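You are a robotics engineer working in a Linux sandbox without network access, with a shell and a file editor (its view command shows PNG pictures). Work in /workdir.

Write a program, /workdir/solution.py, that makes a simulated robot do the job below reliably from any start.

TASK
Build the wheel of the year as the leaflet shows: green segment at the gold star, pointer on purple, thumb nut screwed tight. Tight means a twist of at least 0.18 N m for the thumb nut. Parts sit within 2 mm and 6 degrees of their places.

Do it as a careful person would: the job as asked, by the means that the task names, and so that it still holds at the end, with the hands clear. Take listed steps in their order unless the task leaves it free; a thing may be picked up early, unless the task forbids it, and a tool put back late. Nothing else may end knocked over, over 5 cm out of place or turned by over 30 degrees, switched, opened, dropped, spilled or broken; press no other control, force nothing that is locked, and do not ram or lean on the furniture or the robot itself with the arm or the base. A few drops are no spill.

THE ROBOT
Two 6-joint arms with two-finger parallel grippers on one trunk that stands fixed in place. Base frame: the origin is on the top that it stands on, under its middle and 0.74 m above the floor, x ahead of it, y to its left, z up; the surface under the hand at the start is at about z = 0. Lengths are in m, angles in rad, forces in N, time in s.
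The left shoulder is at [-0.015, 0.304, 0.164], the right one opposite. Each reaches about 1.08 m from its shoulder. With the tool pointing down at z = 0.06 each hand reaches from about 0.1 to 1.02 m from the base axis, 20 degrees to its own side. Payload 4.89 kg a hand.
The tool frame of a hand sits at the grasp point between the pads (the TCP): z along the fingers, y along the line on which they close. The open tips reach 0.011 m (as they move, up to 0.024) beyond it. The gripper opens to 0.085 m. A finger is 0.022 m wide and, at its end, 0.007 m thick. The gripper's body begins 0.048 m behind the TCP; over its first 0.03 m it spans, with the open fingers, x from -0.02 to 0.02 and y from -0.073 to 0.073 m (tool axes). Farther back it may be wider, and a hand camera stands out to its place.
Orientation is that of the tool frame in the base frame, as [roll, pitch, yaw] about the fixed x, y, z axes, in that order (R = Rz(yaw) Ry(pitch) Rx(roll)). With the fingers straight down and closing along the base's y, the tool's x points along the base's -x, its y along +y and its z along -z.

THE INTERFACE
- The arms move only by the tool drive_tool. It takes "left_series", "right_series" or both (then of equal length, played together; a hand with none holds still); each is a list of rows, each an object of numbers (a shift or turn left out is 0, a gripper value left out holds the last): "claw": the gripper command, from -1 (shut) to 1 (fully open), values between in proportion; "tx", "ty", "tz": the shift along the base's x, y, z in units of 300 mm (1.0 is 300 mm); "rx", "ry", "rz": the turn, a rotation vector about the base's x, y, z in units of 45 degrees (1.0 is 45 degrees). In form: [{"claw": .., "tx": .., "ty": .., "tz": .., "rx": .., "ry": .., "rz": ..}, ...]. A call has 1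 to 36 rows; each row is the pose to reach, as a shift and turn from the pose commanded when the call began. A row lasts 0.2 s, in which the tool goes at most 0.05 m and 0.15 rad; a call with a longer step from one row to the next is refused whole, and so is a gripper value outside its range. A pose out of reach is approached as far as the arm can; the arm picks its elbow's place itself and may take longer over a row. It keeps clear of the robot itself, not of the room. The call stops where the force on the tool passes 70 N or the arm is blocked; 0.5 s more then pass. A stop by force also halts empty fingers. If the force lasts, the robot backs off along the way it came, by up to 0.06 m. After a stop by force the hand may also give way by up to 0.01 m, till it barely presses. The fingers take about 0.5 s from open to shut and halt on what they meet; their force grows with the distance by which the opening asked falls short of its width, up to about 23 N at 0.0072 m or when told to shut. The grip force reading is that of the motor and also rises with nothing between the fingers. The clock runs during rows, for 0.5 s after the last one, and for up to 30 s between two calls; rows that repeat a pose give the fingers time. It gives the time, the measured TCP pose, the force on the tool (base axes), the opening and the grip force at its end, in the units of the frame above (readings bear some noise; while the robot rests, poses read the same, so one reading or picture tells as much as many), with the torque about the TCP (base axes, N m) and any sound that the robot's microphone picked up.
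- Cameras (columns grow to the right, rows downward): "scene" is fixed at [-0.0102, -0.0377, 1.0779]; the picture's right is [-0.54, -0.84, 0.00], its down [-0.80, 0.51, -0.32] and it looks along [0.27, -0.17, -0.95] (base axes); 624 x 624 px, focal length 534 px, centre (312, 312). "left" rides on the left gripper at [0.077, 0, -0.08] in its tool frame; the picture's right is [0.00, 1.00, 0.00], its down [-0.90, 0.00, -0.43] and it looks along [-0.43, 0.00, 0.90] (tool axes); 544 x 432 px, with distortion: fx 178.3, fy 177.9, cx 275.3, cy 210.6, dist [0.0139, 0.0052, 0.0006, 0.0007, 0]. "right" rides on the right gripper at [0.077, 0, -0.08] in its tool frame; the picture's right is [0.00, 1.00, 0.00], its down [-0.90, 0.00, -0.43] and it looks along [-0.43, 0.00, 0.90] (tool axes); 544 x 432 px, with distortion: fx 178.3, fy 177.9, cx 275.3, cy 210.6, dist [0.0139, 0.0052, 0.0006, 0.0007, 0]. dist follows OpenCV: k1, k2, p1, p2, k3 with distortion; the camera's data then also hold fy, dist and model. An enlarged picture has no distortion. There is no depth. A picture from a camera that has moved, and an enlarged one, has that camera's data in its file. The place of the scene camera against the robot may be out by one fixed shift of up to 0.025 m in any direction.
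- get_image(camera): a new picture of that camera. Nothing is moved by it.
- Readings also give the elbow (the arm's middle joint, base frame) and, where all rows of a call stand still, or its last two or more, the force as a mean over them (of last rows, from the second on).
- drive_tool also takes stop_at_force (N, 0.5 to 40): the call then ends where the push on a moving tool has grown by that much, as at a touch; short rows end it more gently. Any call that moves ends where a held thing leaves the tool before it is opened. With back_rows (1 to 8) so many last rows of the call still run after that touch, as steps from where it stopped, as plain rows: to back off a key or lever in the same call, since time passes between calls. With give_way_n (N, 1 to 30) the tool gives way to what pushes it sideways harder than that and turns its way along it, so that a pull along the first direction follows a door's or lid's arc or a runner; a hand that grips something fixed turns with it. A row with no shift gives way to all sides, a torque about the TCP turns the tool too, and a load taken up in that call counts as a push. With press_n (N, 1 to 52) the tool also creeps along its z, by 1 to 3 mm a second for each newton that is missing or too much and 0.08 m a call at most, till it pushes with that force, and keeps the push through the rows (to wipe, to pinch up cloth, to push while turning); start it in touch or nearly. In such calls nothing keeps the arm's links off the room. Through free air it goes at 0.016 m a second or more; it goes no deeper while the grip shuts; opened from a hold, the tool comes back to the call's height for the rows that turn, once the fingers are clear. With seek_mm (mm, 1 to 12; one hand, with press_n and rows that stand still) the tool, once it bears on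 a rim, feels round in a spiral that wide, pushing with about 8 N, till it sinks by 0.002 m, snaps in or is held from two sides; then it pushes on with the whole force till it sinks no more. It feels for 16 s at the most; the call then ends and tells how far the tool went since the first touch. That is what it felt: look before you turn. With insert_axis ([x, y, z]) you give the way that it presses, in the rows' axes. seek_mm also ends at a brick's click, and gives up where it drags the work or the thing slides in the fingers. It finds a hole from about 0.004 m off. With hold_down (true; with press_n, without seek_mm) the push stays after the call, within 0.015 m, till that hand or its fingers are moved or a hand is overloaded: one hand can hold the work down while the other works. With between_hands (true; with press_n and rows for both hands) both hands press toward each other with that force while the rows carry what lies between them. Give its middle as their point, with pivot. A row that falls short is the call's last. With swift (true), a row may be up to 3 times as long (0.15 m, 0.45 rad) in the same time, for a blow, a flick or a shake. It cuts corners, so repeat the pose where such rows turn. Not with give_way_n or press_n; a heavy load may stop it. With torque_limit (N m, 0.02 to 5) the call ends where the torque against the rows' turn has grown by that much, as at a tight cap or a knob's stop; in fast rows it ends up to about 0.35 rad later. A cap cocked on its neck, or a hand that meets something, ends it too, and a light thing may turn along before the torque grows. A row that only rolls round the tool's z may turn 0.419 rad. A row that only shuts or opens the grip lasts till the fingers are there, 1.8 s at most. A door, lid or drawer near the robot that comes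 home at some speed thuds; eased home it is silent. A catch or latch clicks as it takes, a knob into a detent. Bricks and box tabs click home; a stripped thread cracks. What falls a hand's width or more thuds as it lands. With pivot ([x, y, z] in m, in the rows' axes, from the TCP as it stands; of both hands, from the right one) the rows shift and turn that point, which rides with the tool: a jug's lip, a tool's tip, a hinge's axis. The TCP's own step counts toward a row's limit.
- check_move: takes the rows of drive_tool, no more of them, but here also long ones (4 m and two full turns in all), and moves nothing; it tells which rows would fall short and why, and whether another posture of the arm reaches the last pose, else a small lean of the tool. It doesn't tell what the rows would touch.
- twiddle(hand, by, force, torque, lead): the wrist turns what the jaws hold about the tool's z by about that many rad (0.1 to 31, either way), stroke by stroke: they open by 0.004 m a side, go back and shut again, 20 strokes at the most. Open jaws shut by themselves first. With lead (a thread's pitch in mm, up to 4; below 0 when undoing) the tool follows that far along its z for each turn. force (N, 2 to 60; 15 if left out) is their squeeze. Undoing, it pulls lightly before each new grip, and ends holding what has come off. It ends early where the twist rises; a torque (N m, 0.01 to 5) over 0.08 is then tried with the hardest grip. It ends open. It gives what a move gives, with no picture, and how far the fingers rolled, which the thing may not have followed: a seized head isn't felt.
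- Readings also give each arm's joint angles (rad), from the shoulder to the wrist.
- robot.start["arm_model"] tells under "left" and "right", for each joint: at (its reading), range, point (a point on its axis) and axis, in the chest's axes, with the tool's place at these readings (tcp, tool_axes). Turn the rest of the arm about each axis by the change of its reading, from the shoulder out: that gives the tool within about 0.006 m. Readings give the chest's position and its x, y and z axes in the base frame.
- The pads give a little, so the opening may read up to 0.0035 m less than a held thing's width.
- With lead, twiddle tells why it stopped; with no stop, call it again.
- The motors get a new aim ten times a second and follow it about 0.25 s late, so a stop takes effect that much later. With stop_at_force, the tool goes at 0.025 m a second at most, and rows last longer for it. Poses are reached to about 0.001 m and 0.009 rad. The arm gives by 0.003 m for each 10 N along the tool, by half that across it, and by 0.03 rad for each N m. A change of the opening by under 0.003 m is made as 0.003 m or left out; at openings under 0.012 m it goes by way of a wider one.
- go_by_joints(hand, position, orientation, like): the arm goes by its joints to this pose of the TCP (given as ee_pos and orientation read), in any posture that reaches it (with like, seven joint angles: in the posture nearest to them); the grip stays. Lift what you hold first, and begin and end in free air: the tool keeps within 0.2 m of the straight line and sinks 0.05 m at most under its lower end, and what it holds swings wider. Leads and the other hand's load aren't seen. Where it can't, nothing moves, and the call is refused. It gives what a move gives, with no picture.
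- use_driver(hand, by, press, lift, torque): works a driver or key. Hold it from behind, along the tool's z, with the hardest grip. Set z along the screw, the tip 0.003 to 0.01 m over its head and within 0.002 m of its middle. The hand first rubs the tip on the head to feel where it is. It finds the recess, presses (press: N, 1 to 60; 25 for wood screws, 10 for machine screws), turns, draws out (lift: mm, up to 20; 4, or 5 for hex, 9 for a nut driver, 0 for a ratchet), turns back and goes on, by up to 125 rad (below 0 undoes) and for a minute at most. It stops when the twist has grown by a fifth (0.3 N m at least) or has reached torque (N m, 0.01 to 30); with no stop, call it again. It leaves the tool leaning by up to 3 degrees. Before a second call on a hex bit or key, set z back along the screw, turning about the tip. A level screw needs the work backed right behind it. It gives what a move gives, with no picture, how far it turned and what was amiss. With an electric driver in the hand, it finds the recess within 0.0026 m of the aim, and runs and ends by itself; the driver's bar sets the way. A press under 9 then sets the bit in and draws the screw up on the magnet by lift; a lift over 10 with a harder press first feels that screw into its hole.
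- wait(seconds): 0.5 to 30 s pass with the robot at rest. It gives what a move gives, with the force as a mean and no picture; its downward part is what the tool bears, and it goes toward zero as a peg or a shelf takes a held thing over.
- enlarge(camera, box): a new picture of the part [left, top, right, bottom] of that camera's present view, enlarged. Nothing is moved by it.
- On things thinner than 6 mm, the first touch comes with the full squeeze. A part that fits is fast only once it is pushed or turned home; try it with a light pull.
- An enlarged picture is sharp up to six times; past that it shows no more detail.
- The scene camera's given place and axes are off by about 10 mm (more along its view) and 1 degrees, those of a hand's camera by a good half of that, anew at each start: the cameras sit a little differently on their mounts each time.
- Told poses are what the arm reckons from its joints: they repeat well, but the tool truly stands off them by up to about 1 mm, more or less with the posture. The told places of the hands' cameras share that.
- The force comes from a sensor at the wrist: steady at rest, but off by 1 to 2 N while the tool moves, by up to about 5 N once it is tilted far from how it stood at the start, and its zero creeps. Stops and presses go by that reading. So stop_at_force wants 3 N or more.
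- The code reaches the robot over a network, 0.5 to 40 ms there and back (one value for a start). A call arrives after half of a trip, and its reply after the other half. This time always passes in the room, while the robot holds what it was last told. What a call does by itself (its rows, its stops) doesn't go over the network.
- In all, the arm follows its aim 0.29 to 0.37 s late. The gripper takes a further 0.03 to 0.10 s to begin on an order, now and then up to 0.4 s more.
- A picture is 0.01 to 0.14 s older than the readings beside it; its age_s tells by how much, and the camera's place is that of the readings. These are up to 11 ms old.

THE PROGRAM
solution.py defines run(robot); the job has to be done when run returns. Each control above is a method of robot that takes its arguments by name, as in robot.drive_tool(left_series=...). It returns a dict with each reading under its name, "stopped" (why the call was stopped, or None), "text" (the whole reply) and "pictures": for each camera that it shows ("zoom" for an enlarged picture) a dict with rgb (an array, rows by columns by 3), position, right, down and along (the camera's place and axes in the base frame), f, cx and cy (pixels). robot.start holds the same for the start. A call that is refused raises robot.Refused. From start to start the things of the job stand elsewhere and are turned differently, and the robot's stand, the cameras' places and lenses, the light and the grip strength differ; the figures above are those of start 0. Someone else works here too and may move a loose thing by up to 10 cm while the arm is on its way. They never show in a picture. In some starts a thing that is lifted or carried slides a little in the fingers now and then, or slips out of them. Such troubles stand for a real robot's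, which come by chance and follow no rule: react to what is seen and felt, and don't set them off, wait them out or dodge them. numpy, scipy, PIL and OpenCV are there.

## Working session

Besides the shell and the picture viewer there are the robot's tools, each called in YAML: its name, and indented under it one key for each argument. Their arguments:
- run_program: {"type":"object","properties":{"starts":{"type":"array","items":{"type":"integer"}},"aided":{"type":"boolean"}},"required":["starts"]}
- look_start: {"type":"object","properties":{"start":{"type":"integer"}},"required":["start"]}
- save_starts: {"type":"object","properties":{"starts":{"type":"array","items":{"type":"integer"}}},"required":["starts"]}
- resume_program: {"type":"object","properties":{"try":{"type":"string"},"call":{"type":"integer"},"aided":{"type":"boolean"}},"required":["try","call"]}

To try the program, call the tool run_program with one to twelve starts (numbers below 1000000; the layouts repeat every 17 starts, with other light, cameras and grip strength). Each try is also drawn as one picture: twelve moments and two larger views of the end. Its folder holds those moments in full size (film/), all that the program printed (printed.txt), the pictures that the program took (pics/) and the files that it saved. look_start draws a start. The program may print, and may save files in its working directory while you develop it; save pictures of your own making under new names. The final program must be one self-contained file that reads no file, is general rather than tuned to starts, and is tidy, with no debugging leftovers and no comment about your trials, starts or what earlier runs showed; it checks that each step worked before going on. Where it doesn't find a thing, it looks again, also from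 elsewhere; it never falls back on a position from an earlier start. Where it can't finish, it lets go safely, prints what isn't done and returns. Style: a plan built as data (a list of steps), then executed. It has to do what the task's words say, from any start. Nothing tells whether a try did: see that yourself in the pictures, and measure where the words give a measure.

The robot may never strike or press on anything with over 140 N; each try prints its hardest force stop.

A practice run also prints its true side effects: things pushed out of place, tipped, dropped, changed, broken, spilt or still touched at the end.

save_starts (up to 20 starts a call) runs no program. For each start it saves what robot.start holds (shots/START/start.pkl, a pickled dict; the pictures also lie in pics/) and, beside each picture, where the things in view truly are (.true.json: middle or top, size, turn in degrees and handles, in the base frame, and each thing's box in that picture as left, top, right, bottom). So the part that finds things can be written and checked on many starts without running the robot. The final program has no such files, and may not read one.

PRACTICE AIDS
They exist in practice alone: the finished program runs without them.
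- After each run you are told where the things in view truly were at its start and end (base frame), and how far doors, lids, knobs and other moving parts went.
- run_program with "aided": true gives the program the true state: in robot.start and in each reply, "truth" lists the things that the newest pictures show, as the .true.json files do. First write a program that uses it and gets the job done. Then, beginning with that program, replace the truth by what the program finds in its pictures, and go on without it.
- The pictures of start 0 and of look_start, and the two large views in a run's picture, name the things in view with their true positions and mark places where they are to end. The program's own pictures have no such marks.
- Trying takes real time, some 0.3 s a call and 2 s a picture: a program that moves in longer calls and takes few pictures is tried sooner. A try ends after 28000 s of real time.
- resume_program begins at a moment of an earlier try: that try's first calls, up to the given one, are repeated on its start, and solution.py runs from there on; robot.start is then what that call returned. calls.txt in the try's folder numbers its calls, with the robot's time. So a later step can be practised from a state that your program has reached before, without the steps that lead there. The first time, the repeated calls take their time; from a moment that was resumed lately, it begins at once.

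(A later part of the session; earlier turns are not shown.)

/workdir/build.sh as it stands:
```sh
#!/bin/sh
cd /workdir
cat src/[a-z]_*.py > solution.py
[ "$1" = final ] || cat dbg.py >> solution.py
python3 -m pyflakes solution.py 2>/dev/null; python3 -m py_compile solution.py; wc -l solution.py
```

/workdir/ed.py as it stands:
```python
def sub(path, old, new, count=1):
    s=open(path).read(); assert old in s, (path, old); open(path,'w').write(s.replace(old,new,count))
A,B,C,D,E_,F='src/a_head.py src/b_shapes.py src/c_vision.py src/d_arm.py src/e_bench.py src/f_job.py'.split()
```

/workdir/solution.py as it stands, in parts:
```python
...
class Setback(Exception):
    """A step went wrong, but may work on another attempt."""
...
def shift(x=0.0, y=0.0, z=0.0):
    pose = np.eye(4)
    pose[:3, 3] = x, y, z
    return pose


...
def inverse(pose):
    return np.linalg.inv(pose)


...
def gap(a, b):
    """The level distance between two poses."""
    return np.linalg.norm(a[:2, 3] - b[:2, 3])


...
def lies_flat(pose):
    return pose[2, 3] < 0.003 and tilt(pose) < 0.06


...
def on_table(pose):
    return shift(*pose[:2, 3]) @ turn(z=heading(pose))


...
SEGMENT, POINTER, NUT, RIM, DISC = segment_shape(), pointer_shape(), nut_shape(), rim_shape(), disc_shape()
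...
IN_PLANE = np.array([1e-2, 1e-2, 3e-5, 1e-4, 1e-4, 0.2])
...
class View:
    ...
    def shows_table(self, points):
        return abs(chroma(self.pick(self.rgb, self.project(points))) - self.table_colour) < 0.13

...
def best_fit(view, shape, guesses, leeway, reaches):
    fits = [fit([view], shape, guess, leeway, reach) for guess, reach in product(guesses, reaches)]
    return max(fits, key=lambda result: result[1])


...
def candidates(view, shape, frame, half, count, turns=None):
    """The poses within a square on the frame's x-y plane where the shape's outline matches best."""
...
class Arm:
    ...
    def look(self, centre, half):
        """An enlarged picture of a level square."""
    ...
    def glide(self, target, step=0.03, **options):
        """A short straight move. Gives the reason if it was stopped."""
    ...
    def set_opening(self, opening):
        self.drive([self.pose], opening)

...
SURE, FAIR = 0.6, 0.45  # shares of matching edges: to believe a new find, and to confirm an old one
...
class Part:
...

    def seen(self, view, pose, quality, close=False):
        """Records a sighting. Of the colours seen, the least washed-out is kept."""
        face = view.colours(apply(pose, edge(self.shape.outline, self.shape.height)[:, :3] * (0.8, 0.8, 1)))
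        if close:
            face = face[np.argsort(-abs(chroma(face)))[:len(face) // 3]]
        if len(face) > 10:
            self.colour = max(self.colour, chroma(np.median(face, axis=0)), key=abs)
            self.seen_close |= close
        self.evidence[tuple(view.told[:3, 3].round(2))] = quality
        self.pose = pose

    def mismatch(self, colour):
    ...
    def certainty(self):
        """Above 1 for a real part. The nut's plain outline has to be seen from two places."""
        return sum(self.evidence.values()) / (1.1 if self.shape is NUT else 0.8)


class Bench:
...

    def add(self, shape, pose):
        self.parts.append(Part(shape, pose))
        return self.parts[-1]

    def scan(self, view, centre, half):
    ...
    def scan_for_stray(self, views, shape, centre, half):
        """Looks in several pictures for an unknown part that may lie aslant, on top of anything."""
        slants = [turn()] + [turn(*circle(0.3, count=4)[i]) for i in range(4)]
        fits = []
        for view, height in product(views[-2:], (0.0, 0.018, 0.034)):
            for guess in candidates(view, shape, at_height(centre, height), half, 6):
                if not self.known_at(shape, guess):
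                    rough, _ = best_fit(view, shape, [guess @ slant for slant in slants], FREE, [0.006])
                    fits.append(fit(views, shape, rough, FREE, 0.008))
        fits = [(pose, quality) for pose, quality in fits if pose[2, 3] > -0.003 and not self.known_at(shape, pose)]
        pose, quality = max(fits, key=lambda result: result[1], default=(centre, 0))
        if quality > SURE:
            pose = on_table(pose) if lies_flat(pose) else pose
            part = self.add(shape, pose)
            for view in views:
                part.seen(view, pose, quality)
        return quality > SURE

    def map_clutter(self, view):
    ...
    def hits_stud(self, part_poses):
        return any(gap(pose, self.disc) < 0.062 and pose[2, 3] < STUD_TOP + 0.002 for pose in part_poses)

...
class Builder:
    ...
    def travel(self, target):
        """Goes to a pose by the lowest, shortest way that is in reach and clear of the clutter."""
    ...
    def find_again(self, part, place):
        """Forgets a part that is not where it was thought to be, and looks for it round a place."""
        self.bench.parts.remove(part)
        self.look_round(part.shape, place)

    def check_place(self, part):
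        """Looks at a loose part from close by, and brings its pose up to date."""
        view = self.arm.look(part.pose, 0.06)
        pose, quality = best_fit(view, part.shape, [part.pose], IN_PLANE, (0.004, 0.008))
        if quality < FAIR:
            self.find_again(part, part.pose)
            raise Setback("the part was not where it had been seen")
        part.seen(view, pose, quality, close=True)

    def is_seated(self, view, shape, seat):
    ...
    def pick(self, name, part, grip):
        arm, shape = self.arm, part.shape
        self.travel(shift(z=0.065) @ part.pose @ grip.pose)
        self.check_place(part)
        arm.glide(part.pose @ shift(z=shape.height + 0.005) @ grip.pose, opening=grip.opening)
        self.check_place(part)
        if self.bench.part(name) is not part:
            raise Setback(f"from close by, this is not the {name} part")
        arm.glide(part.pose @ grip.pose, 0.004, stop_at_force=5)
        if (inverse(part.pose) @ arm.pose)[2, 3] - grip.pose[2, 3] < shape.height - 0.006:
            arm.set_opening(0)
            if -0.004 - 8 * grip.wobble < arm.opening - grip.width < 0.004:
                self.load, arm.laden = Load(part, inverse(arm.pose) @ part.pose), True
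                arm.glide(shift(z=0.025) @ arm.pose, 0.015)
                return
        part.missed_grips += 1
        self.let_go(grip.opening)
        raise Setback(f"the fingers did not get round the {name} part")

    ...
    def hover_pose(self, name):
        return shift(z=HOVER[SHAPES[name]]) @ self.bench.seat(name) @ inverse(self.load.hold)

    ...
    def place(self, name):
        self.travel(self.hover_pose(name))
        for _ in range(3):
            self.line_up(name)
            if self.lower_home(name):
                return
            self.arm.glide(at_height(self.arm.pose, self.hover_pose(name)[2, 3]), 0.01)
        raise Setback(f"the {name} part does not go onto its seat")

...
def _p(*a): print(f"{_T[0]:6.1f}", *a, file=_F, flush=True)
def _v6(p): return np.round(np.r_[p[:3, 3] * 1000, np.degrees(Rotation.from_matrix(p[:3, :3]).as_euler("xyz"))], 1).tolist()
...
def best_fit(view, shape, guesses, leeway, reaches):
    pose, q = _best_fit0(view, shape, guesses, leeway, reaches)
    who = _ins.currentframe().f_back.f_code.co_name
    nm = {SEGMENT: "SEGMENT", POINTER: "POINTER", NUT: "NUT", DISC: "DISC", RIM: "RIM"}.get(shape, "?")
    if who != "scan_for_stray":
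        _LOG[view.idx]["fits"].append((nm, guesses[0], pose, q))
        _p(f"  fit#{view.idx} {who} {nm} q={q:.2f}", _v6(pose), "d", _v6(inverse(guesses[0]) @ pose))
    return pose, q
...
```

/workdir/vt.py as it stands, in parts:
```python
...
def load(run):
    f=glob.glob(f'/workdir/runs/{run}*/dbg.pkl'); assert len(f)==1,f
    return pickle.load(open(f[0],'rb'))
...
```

```bash
cd /workdir && python3 - <<'E'
from ed import *
sub(E_,'''    def seen(self, view, pose, quality, close=False):
        """Records a sighting. Of the colours seen, the least washed-out is kept."""
        face''','''    def seen(self, view, pose, quality, close=False):
        self.pose = pose
        self.evidence[tuple(view.told[:3, 3].round(2))] = quality - 0.5
        self.note_colour(view, pose, close)

    def note_colour(self, view, pose, close=False):
        """Of the colours seen on the part's face, the least washed-out is kept."""
        face''')
sub(E_,'''        self.evidence[tuple(view.told[:3, 3].round(2))] = quality
        self.pose = pose
''','')
sub(E_,'(1.1 if self.shape is NUT else 0.8)','(0.55 if self.shape is NUT else 0.28)')
sub(E_,'''                if quality > SURE and sight.mean() > (0.3 if known else 0.7) \\
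                        and view.shows_table(around)[sight].mean() > 0.5:
                    (known or self.add(shape, pose)).seen(view, pose, quality)
''','''                if quality > SURE and sight.mean() > 0.7 and view.shows_table(around)[sight].mean() > 0.6:
                    (known or self.add(Part(shape, pose))).seen(view, pose, quality)
                elif quality > 0.85 and known:
                    known.note_colour(view, pose)
''')
sub(E_,'''    def add(self, shape, pose):
        self.parts.append(Part(shape, pose))
        return self.parts[-1]
''','''    def add(self, part):
        self.parts.append(part)
        return part
''')
sub(E_,'''        if quality > SURE:
            pose = on_table(pose) if lies_flat(pose) else pose
            part = self.add(shape, pose)
            for view in views:
                part.seen(view, pose, quality)
        return quality > SURE
''','''        part = Part(shape, on_table(pose) if lies_flat(pose) else pose)
        for view in views:
            part.seen(view, part.pose, quality)
        return self.add(part) if quality > SURE and part.certainty > 1 else None
''')
sub(F,'''        """Looks at a loose part from close by, and brings its pose up to date."""
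        view = self.arm.look(part.pose, 0.06)
        pose, quality = best_fit(view, part.shape, [part.pose], IN_PLANE, (0.004, 0.008))
        if quality < FAIR:
            self.find_again(part, part.pose)
            raise Setback("the part was not where it had been seen")
        part.seen(view, pose, quality, close=True)
''','''        """Looks at a loose part from close by, and corrects its pose. Tells by how much."""
        view, before = self.arm.look(part.pose, 0.06), part.pose
        guesses = [before, *candidates(view, part.shape, before, 0.02, 2, np.radians(np.arange(-20, 21, 5)))]
        pose, quality = best_fit(view, part.shape, guesses, IN_PLANE, (0.002, 0.004))
        if quality < SURE:
            self.find_again(part, before)
            raise Setback("the part was not where it had been seen")
        part.seen(view, pose, quality, close=True)
        return gap(before, pose)
''')
sub(F,'''        arm.glide(part.pose @ shift(z=shape.height + 0.005) @ grip.pose, opening=grip.opening)
        self.check_place(part)
''','''        for _ in range(3):
            arm.glide(part.pose @ shift(z=shape.height + 0.005) @ grip.pose, opening=grip.opening)
            if self.check_place(part) < 0.003:
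                break
''')
E
cat > dbg_drop.py <<'E'

# ======================= development: let go of parts on purpose to exercise the recovery
_place = Builder.place
_dropped = set()
def _drop_place(s, name):
    rng = np.random.default_rng(int(abs(s.bench.disc[0, 3]) * 1e6) + len(_dropped))
    if name in DROP_NAMES and name not in _dropped:
        _dropped.add(name)
        r = 0.012 if name in ("pointer", "nut") and rng.random() < 0.5 else 0.05
        off = shift(*rng.uniform(-r, r, 2), 0.004)
        target = off @ s.hover_pose(name)
        if s.bench.hits_stud([target @ s.load.hold]): target = shift(z=0.058 - (target @ s.load.hold)[2, 3]) @ target
        s.travel(target)
        _p("== DROP", name, _v6(inverse(s.bench.disc) @ s.arm.pose @ s.load.hold))
        s.arm.laden = False
        s.arm.set_opening(s.arm.opening + 0.012)
        s.arm.glide(shift(z=0.04) @ s.arm.pose)
        s.arm.set_opening(0)
        raise Setback("dropped on purpose")
    return _place(s, name)
Builder.place = _drop_place
DROP_NAMES = ("green", "yellow", "red", "purple", "pointer", "nut")
E
./build.sh; cat dbg_drop.py >> solution.py; python3 -m py_compile solution.py
```

```text
1278 solution.py
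```

run_program:
  starts: [18,19,21,23,27,29]
  aided: true

```text
start 18: the program ran to its end; ended at 777 s after 480 calls; force stops 0; side effects: none; picture: runs/014_start18/film.png
truly, at the start (base frame, m): slate disc middle [0.259, -0.042, 0.027], turned -94.0 degrees; imbolc segment middle [0.398, 0.305, 0.008], turned 57.0 degrees; ostara segment middle [0.416, -0.394, 0.008], turned 6.0 degrees; beltane segment middle [0.169, 0.16, 0.008], turned -100.0 degrees; litha segment middle [0.301, 0.171, 0.008], turned 78.0 degrees; lammas segment middle [0.237, -0.426, 0.008], turned 110.0 degrees; mabon segment middle [0.233, 0.327, 0.008], turned 6.0 degrees; samhain segment middle [0.31, -0.288, 0.008], turned -87.0 degrees; pointer middle [0.508, 0.207, 0.005], turned 115.0 degrees; thumb nut middle [0.391, -0.244, 0.009], turned -105.0 degrees; leaflet middle [0.573, -0.085, 0.133], turned -96.0 degrees; glitter jar middle [0.46, -0.6, 0.026], turned -90.0 degrees; pigment bottle middle [0.4, -0.67, 0.061], turned -90.0 degrees; pigment bottle middle [0.32, -0.65, 0.061], turned -98.0 degrees
truly, at the end (base frame, m): slate disc middle [0.257, -0.043, 0.027], turned -94.0 degrees; yule segment middle [0.334, -0.049, 0.024], turned -94.0 degrees; imbolc segment middle [0.307, -0.102, 0.024], turned -139.0 degrees; ostara segment middle [0.251, -0.12, 0.024], turned 176.0 degrees; beltane segment middle [0.199, -0.094, 0.024], turned 131.0 degrees; litha segment middle [0.18, -0.038, 0.024], turned 86.0 degrees; lammas segment middle [0.206, 0.015, 0.024], turned 41.0 degrees; mabon segment middle [0.262, 0.033, 0.024], turned -4.0 degrees; samhain segment middle [0.315, 0.007, 0.024], turned -49.0 degrees; pointer middle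 [0.275, -0.027, 0.038], turned -49.0 degrees; thumb nut middle [0.257, -0.043, 0.051], turned -132.0 degrees; journal middle [0.34, 0.541, 0.009], turned -101.0 degrees; glitter jar middle [0.46, -0.6, 0.026], turned -90.0 degrees; pigment bottle middle [0.32, -0.65, 0.061], turned -98.0 degrees; pigment bottle middle [0.4, -0.67, 0.061], turned -90.0 degrees; leaflet middle [0.573, -0.085, 0.133], turned -96.0 degrees
mount green - dropped on purpose
mount green - the part has slipped from the fingers
mount yellow - the part has slipped from the fingers
mount yellow - dropped on purpose
mount red - the part has slipped from the fingers
mount purple - dropped on purpose
mount pointer - dropped on purpose
mount pointer - the part was not where it had been seen
mount nut - dropped on purpose
The wheel is built: segments and pointer seen in place, thumb nut tight.
real 1331 s, 109 views

start 19: the program ran to its end; ended at 1422 s after 925 calls; force stops 0; side effects: none; picture: runs/014_start19/film.png
truly, at the start (base frame, m): slate disc middle [0.341, -0.066, 0.027], turned -100.0 degrees; yule segment middle [0.108, -0.277, 0.008], turned 67.0 degrees; imbolc segment middle [0.355, 0.25, 0.008], turned -179.0 degrees; ostara segment middle [0.418, -0.439, 0.008], turned 117.0 degrees; beltane segment middle [0.142, 0.122, 0.008], turned -103.0 degrees; litha segment middle [0.299, 0.144, 0.008], turned -98.0 degrees; lammas segment middle [0.235, -0.453, 0.008], turned 106.0 degrees; mabon segment middle [0.191, 0.225, 0.008], turned 147.0 degrees; samhain segment middle [0.324, -0.273, 0.008], turned -151.0 degrees; pointer middle [0.471, 0.179, 0.005], turned -145.0 degrees; thumb nut middle [0.478, -0.285, 0.009], turned -129.0 degrees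; leaflet middle [0.623, -0.12, 0.133], turned -91.0 degrees; glitter jar middle [0.51, -0.6, 0.026], turned -90.0 degrees; pigment bottle middle [0.45, -0.67, 0.061], turned -90.0 degrees; pigment bottle middle [0.37, -0.65, 0.061], turned -98.0 degrees
truly, at the end (base frame, m): slate disc middle [0.341, -0.066, 0.027], turned -100.0 degrees; yule segment middle [0.417, -0.08, 0.024], turned -100.0 degrees; imbolc segment middle [0.385, -0.129, 0.024], turned -145.0 degrees; ostara segment middle [0.327, -0.142, 0.024], turned 170.0 degrees; beltane segment middle [0.277, -0.11, 0.024], turned 125.0 degrees; litha segment middle [0.265, -0.052, 0.024], turned 80.0 degrees; lammas segment middle [0.297, -0.003, 0.024], turned 35.0 degrees; mabon segment middle [0.355, 0.01, 0.024], turned -10.0 degrees; samhain segment middle [0.404, -0.022, 0.024], turned -55.0 degrees; pointer middle [0.361, -0.053, 0.038], turned -57.0 degrees; thumb nut middle [0.311, -0.097, 0.03], turned 129.0 degrees; journal middle [0.39, 0.541, 0.009], turned -101.0 degrees
mount green - dropped on purpose
mount green - the fingers did not get round the green part
mount white - from close by, this is not the white part
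mount yellow - dropped on purpose
mount red - dropped on purpose
mount purple - dropped on purpose
mount pointer - dropped on purpose
mount nut - dropped on purpose
mount nut - the nut part is not to be seen
mount nut - the nut part is not to be seen
mount nut - the nut part is not to be seen
mount nut - the nut part is not to be seen
mount nut - the nut part is not to be seen
Not done: mount nut; tighten; inspect green white yellow pink orange red blue purple pointer nut
real 2101 s, 306 views

start 21: the program ran to its end; ended at 968 s after 568 calls; force stops 0; side effects: none; picture: runs/014_start21/film.png
truly, at the start (base frame, m): slate disc middle [0.282, -0.014, 0.027], turned -83.0 degrees; yule segment middle [0.17, -0.221, 0.008], turned -83.0 degrees; imbolc segment middle [0.34, 0.427, 0.008], turned 41.0 degrees; ostara segment middle [0.355, -0.343, 0.008], turned 166.0 degrees; beltane segment middle [0.186, 0.19, 0.008], turned -113.0 degrees; litha segment middle [0.337, 0.21, 0.008], turned -5.0 degrees; lammas segment middle [0.242, -0.373, 0.008], turned -44.0 degrees; mabon segment middle [0.08, 0.21, 0.008], turned -94.0 degrees; samhain segment middle [0.297, -0.229, 0.008], turned -5.0 degrees; pointer middle [0.433, 0.22, 0.005], turned -176.0 degrees; thumb nut middle [0.471, -0.239, 0.009], turned 136.0 degrees; leaflet middle [0.599, 0.102, 0.133], turned -87.0 degrees; glitter jar middle [0.51, -0.55, 0.026], turned -90.0 degrees; pigment bottle middle [0.45, -0.62, 0.061], turned -90.0 degrees; pigment bottle middle [0.37, -0.6, 0.061], turned -98.0 degrees
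truly, at the end (base frame, m): slate disc middle [0.283, -0.014, 0.027], turned -83.0 degrees; yule segment middle [0.359, -0.005, 0.024], turned -83.0 degrees; imbolc segment middle [0.343, -0.062, 0.024], turned -128.0 degrees; ostara segment middle [0.291, -0.091, 0.024], turned -173.0 degrees; beltane segment middle [0.235, -0.075, 0.024], turned 141.0 degrees; litha segment middle [0.206, -0.023, 0.024], turned 97.0 degrees; lammas segment middle [0.222, 0.034, 0.024], turned 52.0 degrees; mabon segment middle [0.273, 0.062, 0.024], turned 7.0 degrees; samhain segment middle [0.33, 0.046, 0.024], turned -38.0 degrees; pointer middle [0.298, 0.005, 0.038], turned -40.0 degrees; thumb nut middle [0.283, -0.015, 0.052], turned 94.0 degrees; pigment bottle middle [0.37, -0.6, 0.061], turned -98.0 degrees; glitter jar middle [0.51, -0.55, 0.026], turned -90.0 degrees; pigment bottle middle [0.45, -0.62, 0.061], turned -90.0 degrees
mount green - dropped on purpose
mount green - the part was not where it had been seen
mount yellow - dropped on purpose
mount red - dropped on purpose
mount purple - dropped on purpose
mount pointer - dropped on purpose
mount nut - dropped on purpose
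mount nut - the part was not where it had been seen
mount nut - the part was not where it had been seen
mount nut - the part was not where it had been seen
tighten - the nut does not become tight
tighten - the nut is not seen on the stud
tighten - the nut is not seen on the stud
tighten - the nut is not seen on the stud
tighten - the nut is not seen on the stud
tighten - the nut is not seen on the stud
Not done: tighten; inspect green white yellow pink orange red blue purple pointer nut
real 1789 s, 129 views

start 23: the program ran to its end; ended at 1475 s after 907 calls; force stops 0; side effects: none; picture: runs/014_start23/film.png
truly, at the start (base frame, m): slate disc middle [0.314, 0.083, 0.027], turned -83.0 degrees; yule segment middle [0.128, -0.148, 0.008], turned 161.0 degrees; imbolc segment middle [0.447, 0.456, 0.008], turned -52.0 degrees; ostara segment middle [0.517, -0.149, 0.008], turned 2.0 degrees; beltane segment middle [0.115, 0.26, 0.008], turned 51.0 degrees; litha segment middle [0.306, 0.292, 0.008], turned -73.0 degrees; lammas segment middle [0.133, -0.291, 0.008], turned -68.0 degrees; mabon segment middle [0.213, 0.389, 0.008], turned 20.0 degrees; samhain segment middle [0.272, -0.144, 0.008], turned 100.0 degrees; pointer middle [0.463, 0.338, 0.005], turned -174.0 degrees; thumb nut middle [0.442, -0.119, 0.009], turned -83.0 degrees; leaflet middle [0.665, 0.141, 0.133], turned -83.0 degrees; glitter jar middle [0.51, -0.45, 0.026], turned -90.0 degrees; pigment bottle middle [0.45, -0.52, 0.061], turned -90.0 degrees; pigment bottle middle [0.37, -0.5, 0.061], turned -98.0 degrees
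truly, at the end (base frame, m): slate disc middle [0.314, 0.083, 0.027], turned -83.0 degrees; yule segment middle [0.391, 0.092, 0.024], turned -83.0 degrees; imbolc segment middle [0.375, 0.036, 0.024], turned -128.0 degrees; ostara segment middle [0.323, 0.007, 0.024], turned -173.0 degrees; beltane segment middle [0.266, 0.022, 0.024], turned 142.0 degrees; litha segment middle [0.238, 0.073, 0.024], turned 96.0 degrees; lammas segment middle [0.253, 0.131, 0.024], turned 52.0 degrees; mabon segment middle [0.305, 0.159, 0.024], turned 7.0 degrees; samhain segment middle [0.362, 0.144, 0.024], turned -38.0 degrees; pointer middle [0.345, 0.089, 0.035], turned 17.0 degrees; thumb nut middle [0.442, -0.119, 0.009], turned -83.0 degrees; pigment bottle middle [0.37, -0.5, 0.061], turned -98.0 degrees; pigment bottle middle [0.45, -0.52, 0.061], turned -90.0 degrees; glitter jar middle [0.51, -0.45, 0.026], turned -90.0 degrees
mount green - dropped on purpose
mount white - the part has slipped from the fingers
mount yellow - dropped on purpose
mount yellow - the part has slipped from the fingers
mount red - dropped on purpose
mount purple - dropped on purpose
mount pointer - dropped on purpose
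mount pointer - the pointer part is not to be seen
mount pointer - the pointer part is not to be seen
mount pointer - the pointer part is not to be seen
mount pointer - the pointer part is not to be seen
mount pointer - the pointer part is not to be seen
Not done: mount pointer; mount nut; tighten; inspect green white yellow pink orange red blue purple pointer nut
real 2265 s, 305 views

start 27: the program ran to its end; ended at 531 s after 424 calls; force stops 0; side effects: none; picture: runs/014_start27/film.png
truly, at the start (base frame, m): slate disc middle [0.287, 0.012, 0.027], turned -90.0 degrees; imbolc segment middle [0.34, 0.308, 0.008], turned 91.0 degrees; ostara segment middle [0.506, -0.283, 0.008], turned 120.0 degrees; beltane segment middle [0.257, 0.2, 0.008], turned -102.0 degrees; litha segment middle [0.341, 0.201, 0.008], turned -75.0 degrees; lammas segment middle [0.176, -0.228, 0.008], turned -129.0 degrees; samhain segment middle [0.346, -0.181, 0.008], turned -113.0 degrees; pointer middle [0.435, 0.305, 0.005], turned -28.0 degrees; thumb nut middle [0.47, -0.104, 0.009], turned -120.0 degrees; leaflet middle [0.621, -0.001, 0.133], turned -91.0 degrees; glitter jar middle [0.51, -0.55, 0.026], turned -90.0 degrees; pigment bottle middle [0.45, -0.62, 0.061], turned -90.0 degrees; pigment bottle middle [0.37, -0.6, 0.061], turned -98.0 degrees; journal middle [0.39, 0.59, 0.009], turned -101.0 degrees
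truly, at the end (base frame, m): slate disc middle [0.287, 0.012, 0.027], turned -90.0 degrees; yule segment middle [0.364, 0.012, 0.024], turned -90.0 degrees; imbolc segment middle [0.341, -0.042, 0.024], turned -135.0 degrees; ostara segment middle [0.287, -0.065, 0.024], turned 180.0 degrees; beltane segment middle [0.232, -0.043, 0.024], turned 135.0 degrees; litha segment middle [0.21, 0.012, 0.024], turned 90.0 degrees; lammas segment middle [0.232, 0.066, 0.024], turned 45.0 degrees; mabon segment middle [0.287, 0.089, 0.024], turned 0.0 degrees; samhain segment middle [0.341, 0.066, 0.024], turned -45.0 degrees; pointer middle [0.325, 0.01, 0.038], turned -40.0 degrees; thumb nut middle [0.47, -0.104, 0.009], turned -120.0 degrees; pigment bottle middle [0.37, -0.6, 0.061], turned -98.0 degrees; glitter jar middle [0.51, -0.55, 0.026], turned -90.0 degrees; pigment bottle middle [0.45, -0.62, 0.061], turned -90.0 degrees; journal middle [0.39, 0.59, 0.009], turned -101.0 degrees
mount green - dropped on purpose
mount yellow - the part was not where it had been seen
mount yellow - dropped on purpose
mount red - dropped on purpose
mount purple - dropped on purpose
mount pointer - dropped on purpose
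mount pointer - the fingers did not get round the pointer part
mount pointer - the fingers did not get round the pointer part
mount pointer - the fingers did not get round the pointer part
mount pointer - the fingers did not get round the pointer part
mount pointer - the fingers did not get round the pointer part
Not done: mount pointer; mount nut; tighten; inspect green white yellow pink orange red blue purple pointer nut
real 939 s, 95 views

start 29: the program ran to its end; ended at 509 s after 506 calls; force stops 0; side effects: wy samhain is still touched; picture: runs/014_start29/film.png
truly, at the start (base frame, m): slate disc middle [0.275, -0.02, 0.027], turned -80.0 degrees; yule segment middle [0.199, -0.26, 0.008], turned 105.0 degrees; imbolc segment middle [0.424, 0.329, 0.008], turned -84.0 degrees; ostara segment middle [0.417, -0.345, 0.008], turned 60.0 degrees; litha segment middle [0.341, 0.247, 0.008], turned -91.0 degrees; lammas segment middle [0.299, -0.354, 0.008], turned -166.0 degrees; mabon segment middle [0.186, 0.241, 0.008], turned -159.0 degrees; samhain segment middle [0.304, -0.234, 0.008], turned -31.0 degrees; pointer middle [0.519, 0.19, 0.005], turned -112.0 degrees; thumb nut middle [0.419, -0.204, 0.009], turned -35.0 degrees; leaflet middle [0.606, -0.078, 0.133], turned -87.0 degrees; glitter jar middle [0.51, -0.55, 0.026], turned -90.0 degrees; pigment bottle middle [0.45, -0.62, 0.061], turned -90.0 degrees; pigment bottle middle [0.37, -0.6, 0.061], turned -98.0 degrees
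truly, at the end (base frame, m): slate disc middle [0.275, -0.02, 0.027], turned -80.0 degrees; yule segment middle [0.351, -0.006, 0.024], turned -80.0 degrees; imbolc segment middle [0.338, -0.064, 0.024], turned -124.0 degrees; ostara segment middle [0.288, -0.095, 0.024], turned -169.0 degrees; beltane segment middle [0.231, -0.083, 0.024], turned 145.0 degrees; litha segment middle [0.2, -0.033, 0.024], turned 100.0 degrees; lammas segment middle [0.212, 0.024, 0.024], turned 55.0 degrees; mabon segment middle [0.262, 0.056, 0.024], turned 10.0 degrees; samhain segment middle [0.318, 0.042, 0.052], turned -34.0 degrees; pointer middle [0.519, 0.19, 0.005], turned -112.0 degrees; thumb nut middle [0.419, -0.204, 0.009], turned -35.0 degrees; leaflet middle [0.606, -0.078, 0.133], turned -87.0 degrees; pigment bottle middle [0.37, -0.6, 0.061], turned -98.0 degrees; glitter jar middle [0.51, -0.55, 0.026], turned -90.0 degrees; pigment bottle middle [0.45, -0.62, 0.061], turned -90.0 degrees
mount green - dropped on purpose
mount yellow - dropped on purpose
mount red - dropped on purpose
mount purple - dropped on purpose
mount purple - the purple part cannot be lined up with its seat
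mount purple - the left arm has no way to [0.32 0.16 0.05]
mount purple - the left arm has no way to [0.32 0.16 0.05]
mount purple - the left arm has no way to [0.32 0.16 0.05]
mount purple - the left arm has no way to [0.32 0.16 0.05]
withdraw - the left arm has no way to [0.32 0.16 0.05]
withdraw - the left arm has no way to [0.32 0.16 0.05]
withdraw - the left arm has no way to [0.32 0.16 0.05]
withdraw - the left arm has no way to [0.32 0.16 0.05]
withdraw - the left arm has no way to [0.32 0.16 0.05]
withdraw - the left arm has no way to [0.32 0.16 0.05]
Not done: mount purple; inspect green white yellow pink orange red blue purple; mount pointer; mount nut; tighten; inspect green white yellow pink orange red blue purple pointer nut
real 897 s, 78 views
```

```bash
cd /workdir && ls && wc -l src/*.py && cat build.sh && cat src/a_head.py src/b_shapes.py
```

```text
__pycache__
build.sh
cal1.pkl
cal1.py
col.pkl
dbg.py
dbg_drop.py
ed.py
err9.pkl
kin.py
meas.py
meas2.py
parts.py
pics
runs
shots
solution.py
src
src_v2
start0
summ.py
t1.py
t10.py
t11.py
t2.py
t3.py
t4.py
t5.py
t6.py
t7.py
t8.py
t9.py
tab.py
view
vt.py
xlib.py
  104 src/a_head.py
  148 src/b_shapes.py
  166 src/c_vision.py
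  159 src/d_arm.py
  191 src/e_bench.py
  432 src/f_job.py
 1200 total
#!/bin/sh
cd /workdir
cat src/[a-z]_*.py > solution.py
[ "$1" = final ] || cat dbg.py >> solution.py
python3 -m pyflakes solution.py 2>/dev/null; python3 -m py_compile solution.py; wc -l solution.py
"""Builds the wheel of the year: eight segments, the pointer and the thumb nut.

One arm works at a time while the other is parked behind its own base. Each hand camera is first
calibrated on the slate disc. Parts are found by their outlines, measured again in the fingers,
lined up with the disc in the same picture, set down under a force guard and then inspected.
"""
from collections import Counter
from copy import copy
from dataclasses import dataclass, field
from itertools import product

import cv2
import numpy as np
from scipy import fft, ndimage
from scipy.optimize import least_squares, linear_sum_assignment
from scipy.spatial.transform import Rotation

# The wheel, clockwise from the gold star.
COLOURS = ("green", "white", "yellow", "pink", "orange", "red", "blue", "purple")

PLAN = [
    ("get_ready",),
    ("survey", "left"),
    ("survey", "right"),
    *[("mount", colour) for colour in COLOURS],
    ("inspect", *COLOURS),
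    ("mount", "pointer"),
    ("mount", "nut"),
    ("tighten",),
    ("inspect", *COLOURS, "pointer", "nut"),
    ("withdraw",),
]


class Setback(Exception):
    """A step went wrong, but may work on another attempt."""


class OutOfReach(Setback):
    """The arm has no way to a pose, and has not moved."""


# ---------------------------------------------------------------- poses (4 x 4 matrices)

def shift(x=0.0, y=0.0, z=0.0):
    pose = np.eye(4)
    pose[:3, 3] = x, y, z
    return pose


def turn(x=0.0, y=0.0, z=0.0):
    pose = np.eye(4)
    pose[:3, :3] = Rotation.from_rotvec([x, y, z]).as_matrix()
    return pose


def nudge(vector):
    """The pose for three shifts and a rotation vector."""
    return shift(*vector[:3]) @ turn(*vector[3:])


def inverse(pose):
    return np.linalg.inv(pose)


def apply(pose, points):
    return np.asarray(points) @ pose[:3, :3].T + pose[:3, 3]


def rotation_between(start, end):
    """The rotation vector, in base axes, that takes one pose's attitude to another's."""
    return Rotation.from_matrix(end[:3, :3] @ start[:3, :3].T).as_rotvec()


def gap(a, b):
    """The level distance between two poses."""
    return np.linalg.norm(a[:2, 3] - b[:2, 3])


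def tilt(pose):
    return np.arccos(np.clip(pose[2, 2], -1, 1))


def lies_flat(pose):
    return pose[2, 3] < 0.003 and tilt(pose) < 0.06


def heading(pose):
    return np.arctan2(pose[1, 0], pose[0, 0])


def wrap(angle):
    return (angle + np.pi) % (2 * np.pi) - np.pi


def on_table(pose):
    return shift(*pose[:2, 3]) @ turn(z=heading(pose))


def at_height(pose, z):
    return shift(z=z - pose[2, 3]) @ pose


DOWN = np.diag([-1.0, 1.0, -1.0, 1.0])


# ---------------------------------------------------------------- shapes of the things

def circle(radius, x=0.0, y=0.0, count=16, start=0.0):
    angles = start + np.arange(count) * 2 * np.pi / count
    return np.c_[x + radius * np.cos(angles), y + radius * np.sin(angles)]


def edge(polygon, z, spacing=0.002, foot=False):
    """Points along an anticlockwise polygon, as rows of x, y, z, outward normal, foot flag."""
    rows = []
    for a, b in zip(polygon, np.roll(polygon, -1, axis=0)):
        length = np.linalg.norm(b - a)
        count = max(1, round(length / spacing))
        normal = (b[1] - a[1]) / length, (a[0] - b[0]) / length, 0.0
        rows += [(*(a + (b - a) * (i + 0.5) / count), z, *normal, foot) for i in range(count)]
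    return np.array(rows)


@dataclass(eq=False)
class Shape:
    """A flat part, with its origin on its underside."""
    outline: np.ndarray
    height: float
    edges: np.ndarray
    turns: np.ndarray

    @property
    def radius(self):
        return np.linalg.norm(self.outline, axis=1).max()

    @property
    def corners(self):
        return np.vstack([np.c_[self.outline, np.full(len(self.outline), z)] for z in (0, self.height)])


DISC_RADIUS, DISC_TOP, PEG_TOP, HUB_TOP, STUD_TOP = 0.125, 0.016, 0.0283, 0.033, 0.054
SLOT_RADIUS, MARK_RADIUS, PEG_RADIAL, PEG_ACROSS = 0.077, 0.1127, 0.088, 0.021
SLOT_ANGLE = np.pi / 4
ALL_TURNS = np.radians(np.arange(0, 360, 5))


def segment_shape():
    arc = np.linspace(0.3865, -0.3865, 13)
    outline = np.vstack([[(-0.0210, 0.052), (0.0210, 0.052)], 0.102 * np.c_[np.sin(arc), np.cos(arc)]])
    outline -= 0, SLOT_RADIUS
    holes = [edge(circle(0.0033, x, PEG_RADIAL - SLOT_RADIUS), 0.016) for x in (-PEG_ACROSS, PEG_ACROSS)]
    edges = [edge(outline, 0.016), edge(outline, 0.0002, 0.004, foot=True), *holes]
    return Shape(outline, 0.016, np.vstack(edges), ALL_TURNS)


def pointer_shape():
    arc = np.linspace(1.335, 2 * np.pi - 1.335, 21)
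    outline = np.vstack([[(0.066, -0.002), (0.066, 0.002)], np.c_[0.0176 * np.cos(arc), 0.0178 * np.sin(arc)]])
    edges = [edge(outline, 0.010), edge(circle(0.0101, count=8, start=np.pi / 8), 0.010)]
    return Shape(outline, 0.010, np.vstack(edges), ALL_TURNS)


def nut_shape():
    edges = [edge(circle(0.01345, count=32), 0.017), edge(circle(0.0146, count=32), 0.0, 0.004, foot=True),
             edge(circle(0.0042, count=24), 0.017)]
    return Shape(circle(0.0148, count=32), 0.017, np.vstack(edges), np.zeros(1))


def rim_shape():
    edges = [edge(circle(DISC_RADIUS, count=120), DISC_TOP - 0.001, 0.01),
             edge(circle(0.025, count=32), HUB_TOP, 0.01)]
    return Shape(circle(DISC_RADIUS, count=32), DISC_TOP - 0.001, np.vstack(edges), np.zeros(1))


def disc_shape():
    rim = rim_shape()
    star = np.tile([0.0108, 0.0043], 5)[:, None] * circle(1.0, count=10) + (MARK_RADIUS, 0)
    edges = [rim.edges, edge(star, DISC_TOP, 0.003)]
    for slot in range(8):
        frame = turn(z=slot * SLOT_ANGLE)
        if slot:
            edges.append(edge(circle(0.0018, *apply(frame, (MARK_RADIUS, 0, 0))[:2], count=12), DISC_TOP))
        for across in (-PEG_ACROSS, PEG_ACROSS):
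            edges.append(edge(circle(0.0016, *apply(frame, (PEG_RADIAL, across, 0))[:2], count=8), PEG_TOP))
    return Shape(rim.outline, rim.height, np.vstack(edges), rim.turns)


SEGMENT, POINTER, NUT, RIM, DISC = segment_shape(), pointer_shape(), nut_shape(), rim_shape(), disc_shape()
SHAPES = {**dict.fromkeys(COLOURS, SEGMENT), "pointer": POINTER, "nut": NUT}

# Where each part belongs, in the disc's frame (x toward the star).
SEATS = {colour: turn(z=-slot * SLOT_ANGLE) @ shift(SLOT_RADIUS, 0, DISC_TOP) @ turn(z=-np.pi / 2)
         for slot, colour in enumerate(COLOURS)}
SEATS["pointer"] = turn(z=-COLOURS.index("purple") * SLOT_ANGLE) @ shift(z=HUB_TOP)
SEATS["nut"] = shift(z=HUB_TOP + POINTER.height)


# ---------------------------------------------------------------- the hand

FULL_OPENING, EMPTY = 0.085, 0.008


def finger_reach(opening):
    """How far the fingertips stand beyond the TCP; the fingers swing on links as they open."""
    return 0.057 * np.sqrt(1 - (opening / 0.114 - 0.094) ** 2) - 0.0327


def gripper_blocks(opening):
    """The corners, in the tool frame, of blocks that enclose the fingers and their links."""
    tip, inner = finger_reach(opening), opening / 2
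    blocks = [list(product((-0.02, 0.02), (-0.04, 0.04), (-0.07, -0.056)))]
    for side in (-1, 1):
        pad = [(x, side * y, z) for x in (-0.0115, 0.0115)
               for y, z in ((inner, tip), (inner + 0.009, tip), (inner + 0.016, tip - 0.04), (inner, tip - 0.04))]
        links = [(x, side * y, z) for x in (-0.019, 0.019)
                 for y, z in ((inner - 0.002, tip - 0.04), (inner + 0.03, tip - 0.03), (0.078, -0.07), (0.012, -0.07))]
        blocks += [pad, links]
    return [np.array(block) for block in blocks]


# Balls (x, y, z, radius in the tool frame) that stand for the fingers, links, camera and wrist.
HAND_BALLS = np.array([(0, -0.03, 0, 0.02), (0, 0.03, 0, 0.02), (0, -0.05, -0.06, 0.023), (0, 0.05, -0.06, 0.023),
                       (0.077, 0, -0.085, 0.03), (0, 0, -0.13, 0.045), (0, 0, -0.22, 0.055)])
CLUTTER_TOP = 0.29


class Grip:
    """A way to take a part, the tips just off the table. Spin turns it; lean raises the camera."""

    def __init__(self, shape, spin=0.0, lean=0.0):
        rim = edge(shape.outline, 0, 0.001)[:, :3]

        def span(twist=0.0, slide=0.0):
            points = apply(turn(z=-spin - twist), rim)
            across = points[abs(points[:, 0] - slide) < 0.011, 1]
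            return np.ptp(across), (across.min() + across.max()) / 2

        self.lean = lean
        self.width, middle = span()
        # How much farther the fingers could close if the part twisted or slid a little.
        self.wobble = self.width - min(span(*change)[0] for change in product((-0.1, 0, 0.1), (-0.004, 0, 0.004)))
        self.opening = min(self.width + 0.014, FULL_OPENING)
        self.can_seat = lean == 0 if shape is NUT else abs(np.sin(spin)) < 0.01
        pad_height = 0.0022 + 0.008 * np.cos(lean) + 0.011 * np.sin(lean)
        self.pose = (turn(z=spin) @ shift(0, middle, pad_height) @ turn(y=lean)
                     @ DOWN @ shift(z=0.008 - finger_reach(self.width)))


def grips_of(shape):
    grips = [Grip(shape, *angles) for angles in product(np.arange(16) * np.pi / 8, np.radians([0, 15, 30, 42]))]
    return [grip for grip in grips if grip.width < FULL_OPENING - 0.007]
```

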